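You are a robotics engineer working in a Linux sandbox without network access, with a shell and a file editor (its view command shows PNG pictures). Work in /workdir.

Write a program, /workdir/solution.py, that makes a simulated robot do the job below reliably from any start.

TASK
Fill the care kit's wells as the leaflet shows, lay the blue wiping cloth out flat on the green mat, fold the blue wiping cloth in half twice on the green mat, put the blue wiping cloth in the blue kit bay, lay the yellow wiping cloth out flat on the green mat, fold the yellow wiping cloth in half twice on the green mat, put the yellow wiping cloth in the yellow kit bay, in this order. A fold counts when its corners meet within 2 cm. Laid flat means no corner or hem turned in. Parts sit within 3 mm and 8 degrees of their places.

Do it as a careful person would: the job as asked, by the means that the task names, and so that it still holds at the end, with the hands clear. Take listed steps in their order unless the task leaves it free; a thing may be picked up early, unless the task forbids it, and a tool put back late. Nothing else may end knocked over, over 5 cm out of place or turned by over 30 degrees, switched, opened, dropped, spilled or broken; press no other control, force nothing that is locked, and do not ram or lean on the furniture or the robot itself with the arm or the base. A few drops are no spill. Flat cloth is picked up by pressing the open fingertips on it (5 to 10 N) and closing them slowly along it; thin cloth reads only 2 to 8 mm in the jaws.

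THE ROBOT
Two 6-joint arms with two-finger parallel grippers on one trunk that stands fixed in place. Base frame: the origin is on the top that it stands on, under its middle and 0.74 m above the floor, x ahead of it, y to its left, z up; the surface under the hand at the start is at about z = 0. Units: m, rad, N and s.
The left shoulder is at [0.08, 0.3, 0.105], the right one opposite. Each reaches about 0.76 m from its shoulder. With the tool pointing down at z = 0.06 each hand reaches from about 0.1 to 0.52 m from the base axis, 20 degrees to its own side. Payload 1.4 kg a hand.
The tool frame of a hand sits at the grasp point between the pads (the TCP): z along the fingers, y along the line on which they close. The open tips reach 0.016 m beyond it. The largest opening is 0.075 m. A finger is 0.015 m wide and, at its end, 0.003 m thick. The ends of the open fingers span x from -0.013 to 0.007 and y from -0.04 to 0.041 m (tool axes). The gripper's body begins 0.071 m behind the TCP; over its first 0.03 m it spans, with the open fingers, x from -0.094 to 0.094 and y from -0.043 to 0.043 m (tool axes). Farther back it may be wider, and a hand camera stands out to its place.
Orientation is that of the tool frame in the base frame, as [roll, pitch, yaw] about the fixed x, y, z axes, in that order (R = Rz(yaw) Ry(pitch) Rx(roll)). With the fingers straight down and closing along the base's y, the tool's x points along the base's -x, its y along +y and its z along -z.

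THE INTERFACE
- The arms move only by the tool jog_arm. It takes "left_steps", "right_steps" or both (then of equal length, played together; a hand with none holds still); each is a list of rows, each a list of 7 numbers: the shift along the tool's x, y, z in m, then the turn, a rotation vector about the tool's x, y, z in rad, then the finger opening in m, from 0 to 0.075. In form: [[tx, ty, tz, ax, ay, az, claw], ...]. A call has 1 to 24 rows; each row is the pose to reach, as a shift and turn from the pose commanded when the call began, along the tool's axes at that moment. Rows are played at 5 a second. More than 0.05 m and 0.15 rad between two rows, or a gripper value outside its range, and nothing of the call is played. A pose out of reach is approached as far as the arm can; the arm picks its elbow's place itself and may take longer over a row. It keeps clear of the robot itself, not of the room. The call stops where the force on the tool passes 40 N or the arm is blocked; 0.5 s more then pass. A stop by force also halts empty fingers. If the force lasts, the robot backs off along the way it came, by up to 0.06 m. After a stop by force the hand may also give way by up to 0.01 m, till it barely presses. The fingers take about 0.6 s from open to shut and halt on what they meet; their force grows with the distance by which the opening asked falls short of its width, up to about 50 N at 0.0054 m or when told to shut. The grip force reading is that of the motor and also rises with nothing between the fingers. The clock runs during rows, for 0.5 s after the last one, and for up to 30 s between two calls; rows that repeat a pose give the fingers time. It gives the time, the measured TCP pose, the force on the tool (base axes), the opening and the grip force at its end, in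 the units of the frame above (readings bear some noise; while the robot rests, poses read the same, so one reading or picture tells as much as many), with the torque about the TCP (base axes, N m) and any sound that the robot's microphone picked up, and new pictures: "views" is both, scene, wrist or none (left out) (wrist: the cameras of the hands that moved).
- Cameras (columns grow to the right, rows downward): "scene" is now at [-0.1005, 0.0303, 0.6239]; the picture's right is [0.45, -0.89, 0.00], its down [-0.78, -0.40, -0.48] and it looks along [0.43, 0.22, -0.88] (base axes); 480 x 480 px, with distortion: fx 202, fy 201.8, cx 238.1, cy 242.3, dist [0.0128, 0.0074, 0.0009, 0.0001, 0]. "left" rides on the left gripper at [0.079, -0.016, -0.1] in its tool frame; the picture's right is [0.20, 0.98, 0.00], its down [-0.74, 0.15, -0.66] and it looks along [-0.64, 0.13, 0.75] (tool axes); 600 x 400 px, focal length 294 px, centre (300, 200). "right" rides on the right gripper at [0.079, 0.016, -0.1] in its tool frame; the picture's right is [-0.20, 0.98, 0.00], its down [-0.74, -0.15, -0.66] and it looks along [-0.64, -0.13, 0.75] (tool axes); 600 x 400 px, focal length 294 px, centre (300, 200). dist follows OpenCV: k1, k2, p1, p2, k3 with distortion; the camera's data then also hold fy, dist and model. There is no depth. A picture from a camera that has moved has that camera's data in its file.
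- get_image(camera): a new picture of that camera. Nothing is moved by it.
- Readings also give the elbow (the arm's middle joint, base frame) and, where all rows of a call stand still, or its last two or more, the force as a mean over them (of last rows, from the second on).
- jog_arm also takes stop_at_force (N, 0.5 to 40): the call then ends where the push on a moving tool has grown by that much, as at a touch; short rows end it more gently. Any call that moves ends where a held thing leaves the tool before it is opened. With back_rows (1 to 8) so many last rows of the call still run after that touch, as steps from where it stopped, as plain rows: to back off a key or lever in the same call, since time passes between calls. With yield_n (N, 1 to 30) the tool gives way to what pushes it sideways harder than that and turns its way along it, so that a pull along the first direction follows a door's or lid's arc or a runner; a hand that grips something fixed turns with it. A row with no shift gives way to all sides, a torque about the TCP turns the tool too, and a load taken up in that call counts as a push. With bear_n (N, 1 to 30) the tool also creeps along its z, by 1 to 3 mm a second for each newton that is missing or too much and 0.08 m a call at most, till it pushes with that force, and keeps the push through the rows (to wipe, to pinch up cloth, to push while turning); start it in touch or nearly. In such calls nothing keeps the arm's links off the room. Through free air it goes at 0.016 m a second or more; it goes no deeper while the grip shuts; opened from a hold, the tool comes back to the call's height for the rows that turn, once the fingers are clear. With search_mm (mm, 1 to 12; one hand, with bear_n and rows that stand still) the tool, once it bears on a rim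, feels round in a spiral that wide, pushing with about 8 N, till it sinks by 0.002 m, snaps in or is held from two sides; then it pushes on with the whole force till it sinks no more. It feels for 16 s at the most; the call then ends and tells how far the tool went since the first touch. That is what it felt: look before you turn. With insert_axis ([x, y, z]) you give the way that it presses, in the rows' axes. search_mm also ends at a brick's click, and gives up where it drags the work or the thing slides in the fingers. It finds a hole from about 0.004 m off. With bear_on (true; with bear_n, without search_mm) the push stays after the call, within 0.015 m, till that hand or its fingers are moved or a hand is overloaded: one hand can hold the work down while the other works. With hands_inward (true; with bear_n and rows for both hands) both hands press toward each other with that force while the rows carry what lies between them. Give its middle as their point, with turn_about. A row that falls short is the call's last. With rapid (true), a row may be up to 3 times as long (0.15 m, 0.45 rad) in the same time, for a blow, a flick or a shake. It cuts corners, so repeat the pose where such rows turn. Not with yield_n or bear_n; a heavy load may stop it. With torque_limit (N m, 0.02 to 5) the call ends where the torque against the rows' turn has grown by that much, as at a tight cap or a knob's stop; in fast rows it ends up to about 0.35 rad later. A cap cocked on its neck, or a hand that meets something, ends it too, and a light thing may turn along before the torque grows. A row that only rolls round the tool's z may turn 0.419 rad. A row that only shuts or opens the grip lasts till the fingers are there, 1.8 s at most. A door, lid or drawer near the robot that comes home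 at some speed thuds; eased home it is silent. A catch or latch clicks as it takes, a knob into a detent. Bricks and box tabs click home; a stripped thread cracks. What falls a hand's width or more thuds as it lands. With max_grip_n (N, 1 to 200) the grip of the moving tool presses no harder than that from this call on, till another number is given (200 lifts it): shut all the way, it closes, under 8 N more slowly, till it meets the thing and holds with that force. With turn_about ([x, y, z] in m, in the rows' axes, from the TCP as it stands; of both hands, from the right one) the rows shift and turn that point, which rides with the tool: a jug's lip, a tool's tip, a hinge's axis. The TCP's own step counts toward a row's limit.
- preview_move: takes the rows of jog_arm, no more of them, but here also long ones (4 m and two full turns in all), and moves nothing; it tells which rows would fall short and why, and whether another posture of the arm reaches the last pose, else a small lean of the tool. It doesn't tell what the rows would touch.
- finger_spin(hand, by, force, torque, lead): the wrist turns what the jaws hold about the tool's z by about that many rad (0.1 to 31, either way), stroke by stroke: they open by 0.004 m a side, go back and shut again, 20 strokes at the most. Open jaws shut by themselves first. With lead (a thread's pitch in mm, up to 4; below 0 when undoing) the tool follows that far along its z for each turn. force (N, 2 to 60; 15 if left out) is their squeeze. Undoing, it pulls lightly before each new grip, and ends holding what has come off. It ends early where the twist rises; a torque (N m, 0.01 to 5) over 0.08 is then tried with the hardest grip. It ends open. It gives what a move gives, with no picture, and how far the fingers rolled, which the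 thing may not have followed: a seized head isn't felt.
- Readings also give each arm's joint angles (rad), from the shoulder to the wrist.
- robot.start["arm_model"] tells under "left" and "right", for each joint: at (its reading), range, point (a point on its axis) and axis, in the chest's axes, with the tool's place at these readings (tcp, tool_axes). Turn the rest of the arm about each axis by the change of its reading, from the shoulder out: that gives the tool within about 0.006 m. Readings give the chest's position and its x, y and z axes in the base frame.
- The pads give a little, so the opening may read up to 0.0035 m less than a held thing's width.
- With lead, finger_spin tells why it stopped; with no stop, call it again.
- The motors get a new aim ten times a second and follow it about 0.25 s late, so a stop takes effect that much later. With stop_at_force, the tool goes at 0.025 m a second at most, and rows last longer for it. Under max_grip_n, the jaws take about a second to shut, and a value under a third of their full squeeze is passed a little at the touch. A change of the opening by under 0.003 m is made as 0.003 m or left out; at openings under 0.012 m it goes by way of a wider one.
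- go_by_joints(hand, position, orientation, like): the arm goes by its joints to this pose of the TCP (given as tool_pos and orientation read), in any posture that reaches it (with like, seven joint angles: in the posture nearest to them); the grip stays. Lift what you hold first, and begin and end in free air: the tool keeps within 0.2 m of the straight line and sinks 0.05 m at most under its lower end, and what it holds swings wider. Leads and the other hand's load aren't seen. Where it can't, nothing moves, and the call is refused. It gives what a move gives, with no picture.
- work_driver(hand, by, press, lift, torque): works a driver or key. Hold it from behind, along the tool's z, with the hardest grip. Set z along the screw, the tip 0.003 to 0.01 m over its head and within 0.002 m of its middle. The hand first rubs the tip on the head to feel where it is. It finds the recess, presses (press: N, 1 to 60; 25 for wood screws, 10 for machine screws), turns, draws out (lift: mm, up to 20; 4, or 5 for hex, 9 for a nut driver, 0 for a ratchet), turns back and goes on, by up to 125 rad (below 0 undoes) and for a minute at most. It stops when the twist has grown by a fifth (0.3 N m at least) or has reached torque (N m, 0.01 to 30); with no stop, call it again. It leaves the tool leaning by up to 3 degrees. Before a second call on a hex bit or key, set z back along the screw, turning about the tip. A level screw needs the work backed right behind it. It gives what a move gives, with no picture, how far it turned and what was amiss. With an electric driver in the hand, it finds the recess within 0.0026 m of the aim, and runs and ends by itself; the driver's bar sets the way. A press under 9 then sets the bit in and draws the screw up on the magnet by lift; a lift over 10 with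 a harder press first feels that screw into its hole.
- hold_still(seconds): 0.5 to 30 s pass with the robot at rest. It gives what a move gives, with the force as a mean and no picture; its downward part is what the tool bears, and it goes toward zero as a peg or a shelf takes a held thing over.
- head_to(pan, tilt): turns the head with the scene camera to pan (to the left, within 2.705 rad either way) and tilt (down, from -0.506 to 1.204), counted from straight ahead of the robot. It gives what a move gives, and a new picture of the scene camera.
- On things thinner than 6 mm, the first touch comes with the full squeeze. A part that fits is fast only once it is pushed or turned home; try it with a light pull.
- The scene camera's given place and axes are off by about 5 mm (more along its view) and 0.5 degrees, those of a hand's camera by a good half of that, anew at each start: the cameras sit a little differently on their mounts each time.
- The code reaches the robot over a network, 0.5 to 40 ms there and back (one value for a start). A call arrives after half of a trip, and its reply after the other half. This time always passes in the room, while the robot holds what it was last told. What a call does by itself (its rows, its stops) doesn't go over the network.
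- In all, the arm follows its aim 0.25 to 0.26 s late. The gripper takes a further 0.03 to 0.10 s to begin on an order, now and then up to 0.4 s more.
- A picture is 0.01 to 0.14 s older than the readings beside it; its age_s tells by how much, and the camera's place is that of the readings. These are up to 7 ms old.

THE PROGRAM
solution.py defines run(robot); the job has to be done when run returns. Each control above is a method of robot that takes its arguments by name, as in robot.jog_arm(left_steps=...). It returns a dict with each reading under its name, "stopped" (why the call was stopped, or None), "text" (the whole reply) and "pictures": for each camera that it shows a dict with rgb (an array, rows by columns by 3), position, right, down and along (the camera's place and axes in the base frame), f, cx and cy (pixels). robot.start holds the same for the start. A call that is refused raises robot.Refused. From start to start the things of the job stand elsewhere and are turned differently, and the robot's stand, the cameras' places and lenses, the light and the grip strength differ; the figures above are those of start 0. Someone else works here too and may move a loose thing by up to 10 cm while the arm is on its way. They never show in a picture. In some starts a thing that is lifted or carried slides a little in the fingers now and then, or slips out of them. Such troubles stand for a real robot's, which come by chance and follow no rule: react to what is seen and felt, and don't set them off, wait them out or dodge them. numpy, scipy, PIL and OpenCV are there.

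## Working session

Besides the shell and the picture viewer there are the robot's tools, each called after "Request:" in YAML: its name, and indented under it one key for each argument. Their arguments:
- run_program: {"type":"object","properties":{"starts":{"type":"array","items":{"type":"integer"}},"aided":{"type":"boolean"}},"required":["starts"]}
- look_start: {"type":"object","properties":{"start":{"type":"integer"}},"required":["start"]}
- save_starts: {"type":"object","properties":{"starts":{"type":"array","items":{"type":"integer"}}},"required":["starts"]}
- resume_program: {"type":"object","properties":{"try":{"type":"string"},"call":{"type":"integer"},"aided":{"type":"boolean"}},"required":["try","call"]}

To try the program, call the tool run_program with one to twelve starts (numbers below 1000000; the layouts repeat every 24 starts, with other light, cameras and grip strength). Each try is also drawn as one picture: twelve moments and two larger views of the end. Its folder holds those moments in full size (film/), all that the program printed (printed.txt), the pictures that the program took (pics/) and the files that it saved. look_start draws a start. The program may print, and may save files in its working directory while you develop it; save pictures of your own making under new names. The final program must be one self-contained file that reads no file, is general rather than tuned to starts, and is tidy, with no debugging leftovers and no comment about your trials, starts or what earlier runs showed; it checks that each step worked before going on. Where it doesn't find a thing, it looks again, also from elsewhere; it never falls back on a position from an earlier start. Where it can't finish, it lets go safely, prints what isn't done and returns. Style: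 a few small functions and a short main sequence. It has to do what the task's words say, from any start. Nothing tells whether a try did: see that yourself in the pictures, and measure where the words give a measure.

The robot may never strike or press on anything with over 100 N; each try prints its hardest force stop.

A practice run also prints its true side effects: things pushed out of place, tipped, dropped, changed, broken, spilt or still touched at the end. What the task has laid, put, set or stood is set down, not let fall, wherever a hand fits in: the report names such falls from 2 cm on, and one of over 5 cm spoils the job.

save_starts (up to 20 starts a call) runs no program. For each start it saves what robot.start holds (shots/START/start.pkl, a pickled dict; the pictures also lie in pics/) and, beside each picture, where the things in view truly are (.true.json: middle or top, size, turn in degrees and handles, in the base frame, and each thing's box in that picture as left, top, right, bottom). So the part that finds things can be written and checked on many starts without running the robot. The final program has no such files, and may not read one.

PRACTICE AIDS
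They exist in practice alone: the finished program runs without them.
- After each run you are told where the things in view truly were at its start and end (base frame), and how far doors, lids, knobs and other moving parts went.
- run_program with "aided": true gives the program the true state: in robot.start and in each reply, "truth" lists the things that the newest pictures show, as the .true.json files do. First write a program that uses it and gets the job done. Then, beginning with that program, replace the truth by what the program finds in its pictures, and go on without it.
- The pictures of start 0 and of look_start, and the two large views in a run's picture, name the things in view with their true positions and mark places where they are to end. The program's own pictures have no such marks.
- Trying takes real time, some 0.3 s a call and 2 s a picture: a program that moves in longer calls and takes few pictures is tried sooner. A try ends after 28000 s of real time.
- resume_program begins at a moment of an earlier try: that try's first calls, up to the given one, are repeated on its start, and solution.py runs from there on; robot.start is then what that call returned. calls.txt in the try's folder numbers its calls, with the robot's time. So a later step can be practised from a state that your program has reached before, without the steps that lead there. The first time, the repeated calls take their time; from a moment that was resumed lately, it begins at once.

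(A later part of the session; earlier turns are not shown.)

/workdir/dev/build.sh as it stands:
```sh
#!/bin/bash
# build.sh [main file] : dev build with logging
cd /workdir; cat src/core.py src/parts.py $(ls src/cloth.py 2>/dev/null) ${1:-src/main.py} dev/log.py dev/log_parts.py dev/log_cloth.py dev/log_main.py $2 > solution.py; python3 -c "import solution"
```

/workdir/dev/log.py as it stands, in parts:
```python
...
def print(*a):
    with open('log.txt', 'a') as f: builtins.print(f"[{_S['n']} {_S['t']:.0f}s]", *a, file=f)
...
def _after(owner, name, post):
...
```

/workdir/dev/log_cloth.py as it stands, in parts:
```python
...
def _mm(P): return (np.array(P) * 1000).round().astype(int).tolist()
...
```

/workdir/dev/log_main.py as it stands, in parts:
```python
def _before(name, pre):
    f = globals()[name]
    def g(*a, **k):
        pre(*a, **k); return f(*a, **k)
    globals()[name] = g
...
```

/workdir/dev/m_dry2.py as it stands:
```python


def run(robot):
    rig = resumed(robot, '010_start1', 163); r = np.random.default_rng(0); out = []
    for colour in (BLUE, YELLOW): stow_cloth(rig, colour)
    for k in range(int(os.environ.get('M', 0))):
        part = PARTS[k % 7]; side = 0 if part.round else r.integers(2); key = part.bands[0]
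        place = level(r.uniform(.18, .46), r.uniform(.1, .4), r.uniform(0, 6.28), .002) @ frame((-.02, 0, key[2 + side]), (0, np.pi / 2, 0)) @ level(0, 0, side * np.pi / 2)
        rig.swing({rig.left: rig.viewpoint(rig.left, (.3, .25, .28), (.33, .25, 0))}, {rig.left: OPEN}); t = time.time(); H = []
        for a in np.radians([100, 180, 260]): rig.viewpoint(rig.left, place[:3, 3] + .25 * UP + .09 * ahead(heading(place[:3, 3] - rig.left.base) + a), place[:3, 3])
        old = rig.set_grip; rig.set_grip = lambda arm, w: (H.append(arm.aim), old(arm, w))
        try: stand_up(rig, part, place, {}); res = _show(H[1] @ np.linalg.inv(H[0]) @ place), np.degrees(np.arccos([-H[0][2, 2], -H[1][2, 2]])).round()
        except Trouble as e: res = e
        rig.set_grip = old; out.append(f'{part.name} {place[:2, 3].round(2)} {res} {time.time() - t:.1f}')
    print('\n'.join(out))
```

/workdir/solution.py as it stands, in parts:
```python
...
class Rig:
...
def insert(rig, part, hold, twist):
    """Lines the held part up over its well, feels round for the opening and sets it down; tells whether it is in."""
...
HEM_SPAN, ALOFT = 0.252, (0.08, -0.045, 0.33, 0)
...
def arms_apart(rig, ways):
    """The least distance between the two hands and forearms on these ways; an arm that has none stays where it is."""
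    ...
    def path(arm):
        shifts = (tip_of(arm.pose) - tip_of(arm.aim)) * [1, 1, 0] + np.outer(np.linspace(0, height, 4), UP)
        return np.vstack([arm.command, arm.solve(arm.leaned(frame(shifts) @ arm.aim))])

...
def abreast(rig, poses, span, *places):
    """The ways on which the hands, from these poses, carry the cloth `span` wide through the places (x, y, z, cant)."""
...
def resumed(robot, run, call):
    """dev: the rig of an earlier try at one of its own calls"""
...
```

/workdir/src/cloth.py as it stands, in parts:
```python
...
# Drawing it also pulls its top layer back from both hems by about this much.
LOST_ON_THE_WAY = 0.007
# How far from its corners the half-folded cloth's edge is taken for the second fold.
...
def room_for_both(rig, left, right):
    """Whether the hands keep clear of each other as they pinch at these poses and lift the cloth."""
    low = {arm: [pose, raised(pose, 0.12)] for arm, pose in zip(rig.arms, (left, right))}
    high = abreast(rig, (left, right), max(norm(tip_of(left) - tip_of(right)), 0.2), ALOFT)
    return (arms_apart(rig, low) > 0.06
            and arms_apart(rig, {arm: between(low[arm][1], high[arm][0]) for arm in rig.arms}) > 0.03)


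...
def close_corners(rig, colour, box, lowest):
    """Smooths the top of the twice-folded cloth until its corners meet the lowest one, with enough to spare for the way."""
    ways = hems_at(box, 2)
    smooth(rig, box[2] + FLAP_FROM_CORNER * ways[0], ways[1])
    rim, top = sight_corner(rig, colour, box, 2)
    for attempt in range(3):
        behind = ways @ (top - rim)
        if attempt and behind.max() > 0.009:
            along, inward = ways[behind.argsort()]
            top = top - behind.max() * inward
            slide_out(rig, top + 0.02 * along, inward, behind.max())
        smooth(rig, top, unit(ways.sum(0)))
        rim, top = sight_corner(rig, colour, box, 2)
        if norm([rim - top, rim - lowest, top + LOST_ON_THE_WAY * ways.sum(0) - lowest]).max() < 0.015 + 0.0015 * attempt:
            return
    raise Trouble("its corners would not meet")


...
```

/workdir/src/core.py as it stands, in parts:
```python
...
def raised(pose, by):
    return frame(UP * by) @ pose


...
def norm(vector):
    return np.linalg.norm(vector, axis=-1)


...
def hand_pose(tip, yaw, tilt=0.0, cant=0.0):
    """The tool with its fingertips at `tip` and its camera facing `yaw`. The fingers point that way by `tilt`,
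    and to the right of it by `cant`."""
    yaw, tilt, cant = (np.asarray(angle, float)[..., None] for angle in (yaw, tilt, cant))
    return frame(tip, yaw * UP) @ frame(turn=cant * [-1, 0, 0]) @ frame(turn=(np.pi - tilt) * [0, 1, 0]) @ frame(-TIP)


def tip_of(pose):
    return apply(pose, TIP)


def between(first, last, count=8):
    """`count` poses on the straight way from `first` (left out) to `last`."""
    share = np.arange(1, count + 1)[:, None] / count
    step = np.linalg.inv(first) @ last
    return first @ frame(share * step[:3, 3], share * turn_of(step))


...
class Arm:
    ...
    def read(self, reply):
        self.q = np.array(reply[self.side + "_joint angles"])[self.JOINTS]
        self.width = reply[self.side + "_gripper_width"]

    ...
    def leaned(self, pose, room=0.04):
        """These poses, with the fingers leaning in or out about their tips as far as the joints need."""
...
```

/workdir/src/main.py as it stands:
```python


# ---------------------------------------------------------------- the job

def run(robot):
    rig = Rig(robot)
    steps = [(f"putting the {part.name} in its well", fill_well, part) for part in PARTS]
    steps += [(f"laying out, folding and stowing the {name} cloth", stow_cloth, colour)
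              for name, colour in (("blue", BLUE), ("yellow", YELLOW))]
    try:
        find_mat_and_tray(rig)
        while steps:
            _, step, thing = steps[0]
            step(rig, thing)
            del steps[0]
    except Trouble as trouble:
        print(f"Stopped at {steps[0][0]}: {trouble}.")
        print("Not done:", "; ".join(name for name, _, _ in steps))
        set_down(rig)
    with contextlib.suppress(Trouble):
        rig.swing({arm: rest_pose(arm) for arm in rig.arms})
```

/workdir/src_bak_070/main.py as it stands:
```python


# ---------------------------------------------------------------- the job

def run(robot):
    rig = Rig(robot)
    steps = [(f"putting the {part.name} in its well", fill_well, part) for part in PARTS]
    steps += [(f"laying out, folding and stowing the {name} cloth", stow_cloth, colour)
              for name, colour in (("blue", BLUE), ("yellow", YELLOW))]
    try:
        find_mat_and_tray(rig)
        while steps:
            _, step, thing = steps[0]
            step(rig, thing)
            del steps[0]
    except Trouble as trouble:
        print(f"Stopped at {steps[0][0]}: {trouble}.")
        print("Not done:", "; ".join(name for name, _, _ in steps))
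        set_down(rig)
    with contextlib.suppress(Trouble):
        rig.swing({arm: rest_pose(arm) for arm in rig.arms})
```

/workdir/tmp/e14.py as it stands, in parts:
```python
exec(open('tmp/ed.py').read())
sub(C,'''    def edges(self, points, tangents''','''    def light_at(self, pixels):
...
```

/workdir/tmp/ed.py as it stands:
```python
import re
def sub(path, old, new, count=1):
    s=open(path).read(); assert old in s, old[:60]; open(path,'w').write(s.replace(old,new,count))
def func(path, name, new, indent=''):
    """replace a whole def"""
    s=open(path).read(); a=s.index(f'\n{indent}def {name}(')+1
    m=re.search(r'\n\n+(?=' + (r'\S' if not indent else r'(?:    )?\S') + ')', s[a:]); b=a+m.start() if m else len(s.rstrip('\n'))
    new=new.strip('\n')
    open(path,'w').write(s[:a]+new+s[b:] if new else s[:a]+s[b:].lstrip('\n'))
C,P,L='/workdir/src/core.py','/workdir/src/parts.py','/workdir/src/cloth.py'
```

```bash
cd /workdir && cat > tmp/u11.py <<'E'
import re,glob,sys,numpy as np
rows=[]
for f in sorted(glob.glob('runs/070_start*/log.txt')+glob.glob('runs/069_start*/log.txt')):
    L=open(f).read().split('\n'); on=False; var=''; hem=None
    for i,a in enumerate(L):
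        if 'HEM [0, -1]' in a: hem=eval(a.split('] ')[-1]); 
        if 'FOLD2' in a:
            on=True; out=f.split('/')[1]+a.split()[0]+f' sep {hem[1]-hem[0]}'
            t=next(x for x in L[i::-1] if ' half [[' in x); P=np.array(eval(re.search(r'(\[\[.*?\]\])',t).group(1))); P=P[P[:,1].argsort()[2:]]; P=P[P[:,2].argsort()]; out+=f' true {P[1]-P[0]} zb {P[0,2]}'
        if on and 'widths' in a: w=float(a.split('[')[-1][:-1])
        if on and 'SIGHT' in a:
            on=False; ar=float(a.split('area')[1][:5]); rows.append((hem[1]-hem[0],out,w,'TOPONLY' if ar>.28 else ''))
for r in sorted(rows): print(*r[1:])
E
python3 tmp/u11.py | head -60; python3 dev/stage.py 070 half 1.1 11
```

```text
069_start36[429 sep 0 true [15 -7  3] zb 3 0.0043 
069_start40[785 sep 0 true [-7  5  0] zb 3 0.0031 
069_start41[441 sep 0 true [-1 -6 10] zb 3 0.008 
069_start41[733 sep 0 true [-10   5   0] zb 3 0.003 
069_start42[848 sep 0 true [ 2 -5  2] zb 3 0.0032 
069_start43[982 sep 0 true [-13   2   0] zb 3 0.009 
069_start44[430 sep 0 true [-4  5  0] zb 3 0.0092 
069_start45[618 sep 0 true [ 2 -5 10] zb 3 0.0023 
069_start5[680 sep 0 true [11 -2  2] zb 3 0.0027 
070_start37[681 sep 0 true [-6 -5 14] zb 3 0.0025 
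070_start39[656 sep 0 true [-3  3  6] zb 5 0.0022 TOPONLY
070_start47[685 sep 0 true [-4  3  4] zb 8 0.0035 
070_start48[1294 sep 0 true [-1 -4 11] zb 3 0.0062 
070_start48[414 sep 0 true [-1 -4 10] zb 3 0.0026 
070_start48[678 sep 0 true [  3 -20  12] zb 4 0.0028 
070_start49[400 sep 0 true [11 -2 20] zb 3 0.0105 
070_start49[649 sep 0 true [ 1 -9  3] zb 3 0.0041 
070_start50[473 sep 0 true [12  1 11] zb 3 0.0029 
070_start51[701 sep 0 true [-1 -6 10] zb 3 0.0024 
070_start53[1304 sep 0 true [ -6 -17  14] zb 3 0.0105 
070_start53[678 sep 0 true [2 6 7] zb 3 0.0078 TOPONLY
070_start53[880 sep 0 true [ 8 -6  2] zb 3 0.0027 
070_start54[425 sep 0 true [-13 -10   7] zb 8 0.004 
069_start43[645 sep 3 true [0 5 0] zb 9 0.0024 
070_start39[1138 sep 3 true [-4  2  0] zb 3 0.0041 
070_start48[1035 sep 3 true [ 1 -7 10] zb 3 0.007 TOPONLY
069_start40[1100 sep 4 true [10 -7  2] zb 3 0.0037 
070_start38[1136 sep 4 true [  6 -10   9] zb 3 0.0029 
070_start38[401 sep 4 true [-7  7  1] zb 3 0.0022 TOPONLY
070_start46[864 sep 4 true [ 9 -1  7] zb 6 0.0032 
069_start45[964 sep 5 true [ -3 -11  10] zb 3 0.0027 
070_start38[761 sep 6 true [-4 11  0] zb 3 0.0025 
069_start5[996 sep 7 true [-8  3  1] zb 10 0.0099 
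070_start46[1120 sep 7 true [ -1 -15  12] zb 3 0.0032 
070_start49[875 sep 7 true [-7 11  1] zb 5 0.0027 
069_start36[1010 sep 8 true [ 0 -4  1] zb 6 0.0105 TOPONLY
070_start52[587 sep 8 true [  2 -10   4] zb 3 0.0024 
070_start37[980 sep 9 true [-3 15  0] zb 3 0.0034 
070_start39[847 sep 9 true [-3 16  3] zb 6 0.0024 
070_start51[438 sep 9 true [14  5  9] zb 3 0.0095 
069_start44[676 sep 10 true [13 -2 11] zb 3 0.0043 
070_start46[570 sep 10 true [ -1 -14  11] zb 3 0.0025 
070_start52[943 sep 10 true [ -5 -12  13] zb 3 0.0034 
069_start42[637 sep 11 true [ 17 -11   6] zb 4 0.0034 
070_start54[703 sep 11 true [28 -8 11] zb 3 0.0084 
070_start47[974 sep 12 true [  4 -13   4] zb 3 0.0029 
070_start50[914 sep 12 true [19 -1  3] zb 3 0.0029 
070_start54[953 sep 12 true [ 6 -7  4] zb 3 0.0033 
070_start51[945 sep 14 true [  4 -14   7] zb 3 0.0035 
```

View /workdir/tmp/a.png

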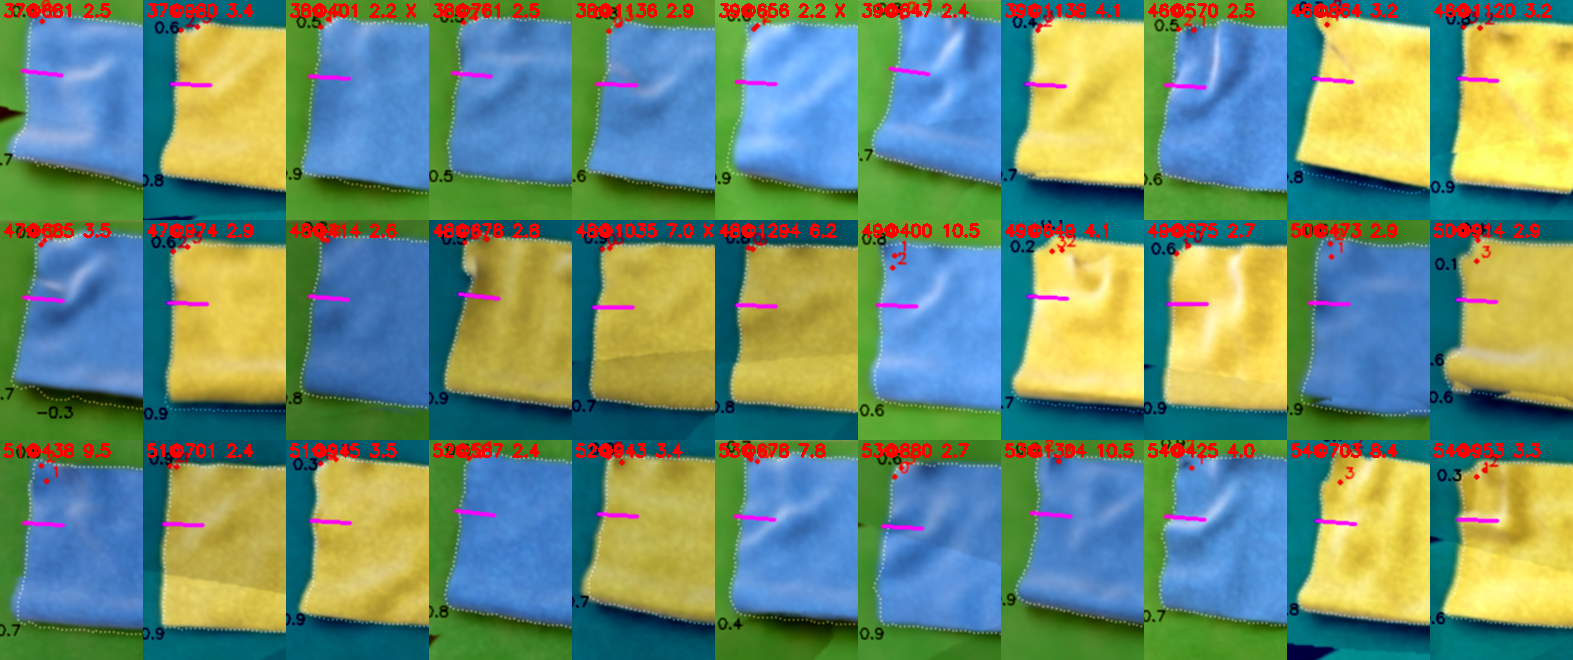

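```bash
cd /workdir && cat > tmp/e15.py <<'E'
exec(open('tmp/ed.py').read())
sub(L,'LOST_ON_THE_WAY = 0.007','LOST_ON_THE_WAY = 0.004')
sub(L,'< 0.015 + 0.0015 * attempt','< 0.013 + 0.002 * attempt')
E
python3 tmp/e15.py; cat > dev/x_batch.py <<'E'
_before('slide_out', lambda rig, p, i, b: print('  SLIDE', _mm(p[:2]), i.round(1), round(b * 1000)))
_before('even_up', lambda rig, c, box, i, lower, **k: print('  LOWER', i, _mm(lower[:2])))
_before('fold_along', lambda rig, box, left, right: print('  LOWERS', _mm(left[:2]), _mm(right[:2])))
_before('lay_by_one', lambda *a: print('  LAYONE'))
_before('check_near_corners', lambda *a: print('  NEARCHECK'))
_after(None, 'room_for_both', lambda o, *a: o or print('  NOROOM'))
E
dev/build.sh dev/m_dry2.py dev/x_batch.py && N=071 M=0 FROM=0,1,2,3,4,5,6,7,8,9,10,11,12,13,Q,f,N,N,Q,Q python3 dev/dry.py 040_start9 | tail -30; grep -c NOROOM /tmp/071_start1/log.txt; grep -E "again|Trace|LOGERR" /tmp/071_start1/log.txt | head; grep -E "PINCH|NOROOM|LAYONE" /tmp/071_start1/log.txt | cut -c1-150 | uniq -c -f2 | head -40
```

```text
[630 599s]   SMOOTH [472, 83] () {}
[636 603s] half [[463, 516, 5], [438, 497, 35], [463, 469, 22], [459, 504, 5]] sides [43, 40, 39, 13] open 0.25 top 0.044 
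[636 603s] RESULT half [13, 22] [13, 37]
[636 603s]   LOWERS [497, 377] [472, 83]
[636 603s] FOLD2
[636 603s] PINCH [('left', [443, 368], 'yaw', -5, 'tilt', 2, 0.0)]
[643 612s]   ONE [444, 382] inner off [13, 4, 3] z out/in [[-15.4, -12.8], [-14.9, -13.4], [-14.2, -14.0]] w 0.003
[644 613s]   nip [('left', 0.003)]
[644 613s]   widths [0.003]
[645 618s]   release at [[421, 109, 16]] aim [[421, 109, 16]] [0.003]
[652 625s] quarter [[254, -129, 2], [176, -70, 1], [148, 62, 30], [34, -69, 6]] sides [97, 138, 175, 227] open 0.31 top 0.053 
[652 625s] RESULT quarter 227 227
[661 636s]   ONE [419, 88] inner off [3, 1, 0, 0, 0] z out/in [[-6.6, -8.2], [-6.6, -8.4], [-6.5, -8.5], [-6.5, -8.5], [-8.6, -6.6]] w 0.046
[662 638s]   SMOOTH [419, 88] () {}
[673 650s]   ONE [472, 83] inner off [8, 2, 1, 0, -1] z out/in [[-8.6, -9.7], [-8.5, -10.1], [-8.5, -10.4], [-8.6, -10.5], [-10.8, -8.8]] w 0.046
[674 652s]   SMOOTH [472, 83] () {}
[676 653s]   NEARCHECK
[683 657s] quarter [[254, -129, 2], [176, -70, 1], [148, 62, 30], [34, -69, 6]] sides [97, 138, 175, 227] open 0.31 top 0.053 
[683 657s] RESULT quarter 227 227
[683 657s] BAY
[685 660s] PINCH [('left', [347, 235], 'yaw', 39, 'tilt', 4, 0.0)]
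[691 670s]   ONE [341, 242] inner off [4, 3] z out/in [[-7.5, -5.4], [-6.7, -6.3]] w 0.003
[692 671s]   nip [('left', 0.003)]
[692 671s]   widths [0.003]
[694 678s]   release at [[153, 614, 16]] aim [[153, 614, 16]] [0.003]
[700 686s] bay [[463, 516, 5], [438, 497, 35], [463, 469, 22], [459, 504, 5]] sides [43, 40, 39, 13] open 0.25 top 0.044 
[700 686s] RESULT bay 47 50
[700 686s] 
[700 686s] END real 20 cpu 21 pics 70

9
      1 [167 6s] PINCH [('left', [291, 66], 'yaw', 55, 'tilt', 1, 0.0), ('right', [421, -140], 'yaw', 48, 'tilt', 1, 0.0)]
      1 [213 61s] PINCH [('left', [495, 378], 'yaw', -229, 'tilt', 5, 0.02), ('right', [456, 106], 'yaw', 37, 'tilt', 25, 0.13)]
      1 [258 120s] PINCH [('left', [436, 373], 'yaw', -1, 'tilt', 1, 0.0)]
      1 [267 132s] PINCH [('left', [207, 392], 'yaw', 43, 'tilt', 1, 0.0), ('right', [199, 115], 'yaw', -228, 'tilt', 1, 0.0)]
      1 [325 210s] PINCH [('left', [433, 374], 'yaw', -1, 'tilt', 2, 0.0)]
      1 [374 267s] PINCH [('left', [345, 235], 'yaw', 43, 'tilt', 4, 0.0)]
      5 [393 296s]   NOROOM
      1 [393 296s] PINCH [('left', [156, 69], 'yaw', -179, 'tilt', 7, 0.15), ('right', [250, -118], 'yaw', 17, 'tilt', 1, 0.0)]
      3 [431 344s]   NOROOM
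      1 [431 344s] PINCH [('left', [211, 369], 'yaw', 74, 'tilt', 1, 0.0), ('right', [357, 196], 'yaw', 81, 'tilt', 28, 0.17)]
      1 [478 403s] PINCH [('left', [405, 388], 'yaw', -221, 'tilt', 11, 0.04), ('right', [448, 132], 'yaw', 70, 'tilt', 28, 0.17)]
      1 [510 444s] PINCH [('left', [489, 366], 'yaw', -230, 'tilt', 5, 0.02), ('right', [447, 101], 'yaw', 55, 'tilt', 22, 0.1)]
      1 [541 484s]   NOROOM
      1 [541 484s] PINCH [('left', [479, 219], 'yaw', -246, 'tilt', 17, 0.2), ('right', [333, 107], 'yaw', -51, 'tilt', 1, 0.0)]
      1 [579 526s] PINCH [('left', [442, 370], 'yaw', -6, 'tilt', 1, 0.0)]
      1 [588 538s] PINCH [('left', [214, 398], 'yaw', 39, 'tilt', 1, 0.0), ('right', [186, 118], 'yaw', -231, 'tilt', 1, 0.0)]
      1 [636 603s] PINCH [('left', [443, 368], 'yaw', -5, 'tilt', 2, 0.0)]
      1 [685 660s] PINCH [('left', [347, 235], 'yaw', 39, 'tilt', 4, 0.0)]
```

```bash
cd /workdir && for f in runs/070_start*/log.txt; do awk '/CLOTH 6/{on=1} on&&/PINCH/{print FILENAME, $0; exit}' $f | cut -c10-170; done; echo 90 > dev/limit; dev/build.sh src/main.py dev/x_batch.py; python3 -m pyflakes src/cloth.py 2>/dev/null | head -3; cat src/core.py src/parts.py src/cloth.py src/main.py > tmp/final.py; python3 - <<'E'
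import ast,re
s=open('/workdir/tmp/final.py').read(); t=ast.parse(s)
for n in ast.walk(t):
    if isinstance(n,(ast.FunctionDef,)) and len(re.findall(r'\b'+n.name+r'\b',s))<2: print('unused',n.name)
    if isinstance(n,ast.Name) and n.id.isupper() and len(re.findall(r'\b'+n.id+r'\b',s))<2: print('unused',n.id)
print(sum(len(l)>120 for l in s.split('\n')),max(map(len,s.split('\n'))))
E
```

```text
start37/log.txt [777 1270s] PINCH [('left', [153, 70], 'yaw', -13, 'tilt', 1, 0.0), ('right', [248, -118], 'yaw', 21, 'tilt', 1, 0.0)]
start38/log.txt [1201 1946s] PINCH [('left', [143, 74], 'yaw', -181, 'tilt', 13, 0.17), ('right', [240, -113], 'yaw', 15, 'tilt', 1, 0.0)]
start39/log.txt [912 1522s] PINCH [('left', [164, 65], 'yaw', -181, 'tilt', 4, 0.14), ('right', [270, -114], 'yaw', -255, 'tilt', 1, 0.0)]
start46/log.txt [653 1057s] PINCH [('left', [154, 69], 'yaw', -16, 'tilt', 1, 0.0), ('right', [244, -122], 'yaw', 14, 'tilt', 1, 0.0)]
start47/log.txt [768 1289s] PINCH [('left', [160, 74], 'yaw', -12, 'tilt', 1, 0.0), ('right', [254, -117], 'yaw', 16, 'tilt', 1, 0.0)]
start48/log.txt [479 695s] PINCH [('left', [151, 74], 'yaw', -11, 'tilt', 1, 0.0), ('right', [255, -113], 'yaw', 18, 'tilt', 1, 0.0)]
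start49/log.txt [483 741s] PINCH [('left', [143, 75], 'yaw', -13, 'tilt', 1, 0.0), ('right', [235, -117], 'yaw', 13, 'tilt', 1, 0.0)]
start50/log.txt [542 803s] PINCH [('left', [157, 73], 'yaw', -10, 'tilt', 1, 0.0), ('right', [208, -135], 'yaw', 22, 'tilt', 1, 0.0)]
start51/log.txt [514 757s] PINCH [('left', [144, 69], 'yaw', -180, 'tilt', 13, 0.17), ('right', [246, -114], 'yaw', 18, 'tilt', 1, 0.0)]
start52/log.txt [670 1017s] PINCH [('left', [157, 74], 'yaw', -11, 'tilt', 1, 0.0), ('right', [250, -116], 'yaw', 15, 'tilt', 1, 0.0)]
start54/log.txt [490 750s] PINCH [('left', [146, 75], 'yaw', -12, 'tilt', 1, 0.0), ('right', [245, -112], 'yaw', 17, 'tilt', 1, 0.0)]
unused ground
21 132
```

```bash
cd /workdir && cat > tmp/u12.py <<'E'
import pickle,sys,glob,re,numpy as np
sys.path.insert(0,'.')
import solution as S
from solution import *
print=__builtins__.print; S.print=lambda *a:0
tot=rej=0
for f in sorted(glob.glob('runs/070_start*/log.txt')):
    run=f.split('/')[1]; rig=S.resumed(None,run,300)
    for l in open(f):
        if 'PINCH' in l and 'right' in l and 'left' in l:
            W=eval(l.split('PINCH')[1]); P=[arm.leaned(hand_pose(np.r_[np.array(w[1])/1000,.002],np.radians(w[3]),np.radians(w[5]))) for arm,w in zip(rig.arms,W)]
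            low = {arm: [pose, raised(pose, 0.12)] for arm, pose in zip(rig.arms, P)}; high = abreast(rig, P, max(norm(tip_of(P[0]) - tip_of(P[1])), 0.2), ALOFT)
            a,b=arms_apart(rig, low),arms_apart(rig, {arm: between(low[arm][1], high[arm][0]) for arm in rig.arms}); tot+=1
            if b<.03 or (W[0][1][0]<170 and W[0][1][1]<80): print(run,l.split()[0],[(w[1],w[3],w[5]) for w in W],round(a,3),round(b,3))
print(tot)
E
python3 tmp/u12.py; python3 - <<'E'
exec(open('/workdir/tmp/ed.py').read())
func(C,'ground','',indent='    ')
E
sed -n 292,306p src/core.py; grep -n "ground(" dev/log*.py | head -3
```

```text
070_start37 [777 [([153, 70], -13, 1), ([248, -118], 21, 1)] 0.062 0.056
070_start38 [1201 [([143, 74], -181, 13), ([240, -113], 15, 1)] 0.076 0.077
070_start39 [912 [([164, 65], -181, 4), ([270, -114], -255, 1)] 0.061 0.055
070_start46 [653 [([154, 69], -16, 1), ([244, -122], 14, 1)] 0.061 0.057
070_start47 [768 [([160, 74], -12, 1), ([254, -117], 16, 1)] 0.064 0.06
070_start48 [479 [([151, 74], -11, 1), ([255, -113], 18, 1)] 0.064 0.059
070_start49 [483 [([143, 75], -13, 1), ([235, -117], 13, 1)] 0.063 0.058
070_start50 [542 [([157, 73], -10, 1), ([208, -135], 22, 1)] 0.068 0.045
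070_start51 [514 [([144, 69], -180, 13), ([246, -114], 18, 1)] 0.074 0.076
070_start51 [764 [([468, 222], -245, 14), ([327, 99], -47, 1)] 0.052 0.015
070_start52 [670 [([157, 74], -11, 1), ([250, -116], 15, 1)] 0.063 0.058
070_start53 [1002 [([351, 273], -269, 1), ([183, 141], -46, 1)] 0.072 0.024
070_start54 [490 [([146, 75], -12, 1), ([245, -112], 17, 1)] 0.062 0.056
215
    @property
    def eye(self):
        return self.pose[:3, 3]

    def project(self, points, pose=None):
        local = apply(np.linalg.inv(self.pose if pose is None else pose), points)
        return (local[..., :2] / np.maximum(local[..., 2:], 1e-4) * self.focal + self.centre).clip(-9999, 9999)

    def label_at(self, pixels):
        column, row = np.moveaxis(np.rint(pixels).astype(int), -1, 0)
        rows, columns = self.labels.shape
        inside = (column >= 0) & (column < columns) & (row >= 0) & (row < rows)
        return np.where(inside, self.labels[row.clip(0, rows - 1), column.clip(0, columns - 1)], HIDDEN)

    def light_at(self, pixels):
```

```bash
cd /workdir && python3 - <<'E'
exec(open('/workdir/tmp/ed.py').read())
func(L,'room_for_both','''def room_for_both(rig, left, right):
    """Whether the hands keep clear of each other as they pinch at these poses and lift the cloth."""
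    aloft = abreast(rig, (left, right), max(norm(tip_of(left) - tip_of(right)), 0.2), ALOFT)
    return arms_apart(rig, {arm: [pose, raised(pose, 0.12), *between(raised(pose, 0.12), aloft[arm][0])]
                            for arm, pose in zip(rig.arms, (left, right))}) > 0.052
''')
E
sed -i 's/if b<.03 or .*: print/if min(a,b)<.052: print/' tmp/u12.py; dev/build.sh src/main.py dev/x_batch.py; python3 tmp/u12.py;  dev/build.sh dev/m_dry2.py dev/x_batch.py && N=071 M=0 FROM=0,1,3,4,5,6,f,N,N,Q,Q python3 dev/dry.py 040_start9 | tail -2;  grep -E "again|Trace|LOGERR" /tmp/071_start1/log.txt | head; dev/build.sh src/main.py dev/x_batch.py; cp -r src src_bak_071
```

```text
070_start38 [901 [([403, 209], 68, 1), ([171, 117], -30, 1)] 0.092 0.043
070_start46 [711 [([313, 275], -265, 1), ([194, 83], 10, 1)] 0.063 0.047
070_start46 [1000 [([405, 207], 73, 1), ([168, 93], -20, 1)] 0.108 0.05
070_start48 [246 [([363, 219], 88, 1), ([171, 63], -29, 1)] 0.091 0.05
070_start48 [510 [([389, 208], 83, 1), ([166, 89], -36, 1)] 0.104 0.047
070_start48 [525 [([388, 214], 88, 1), ([164, 132], 89, 1)] 0.078 0.038
070_start49 [741 [([454, 144], 74, 1), ([249, 39], -21, 1)] 0.075 0.031
070_start50 [299 [([168, 355], 64, 17), ([195, 105], -215, 1)] 0.051 0.063
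070_start50 [542 [([157, 73], -10, 1), ([208, -135], 22, 1)] 0.068 0.045
070_start51 [764 [([468, 222], -245, 14), ([327, 99], -47, 1)] 0.052 0.015
070_start53 [1002 [([351, 273], -269, 1), ([183, 141], -46, 1)] 0.072 0.024
215
[2663 3169s] END real 120 cpu 119 pics 287

[327 213s] Laying the cloth out again: the fold has not come out square.
[619 582s] Laying the cloth out again: the fold has not come out square.
[908 952s] Laying the cloth out again: the fold has not come out square.
[1200 1323s] Laying the cloth out again: the fold has not come out square.
[1492 1692s] Laying the cloth out again: the fold has not come out square.
[1784 2061s] Laying the cloth out again: the fold has not come out square.
[2077 2428s] Laying the cloth out again: the fold has not come out square.
[2365 2793s] Laying the cloth out again: the fold has not come out square.
[2655 3161s] Laying the cloth out again: the fold has not come out square.
[2663 3169s] Traceback run:1730 > run:1663 > stow_cloth:1658 Trouble('it would not lie flat and stay folded')
```

```bash
cd /workdir && sed -i 's/) > 0.052$/) > 0.05/' src/cloth.py && dev/build.sh src/main.py dev/x_batch.py && cp src/* src_bak_071/
```

```text
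(no output)
```

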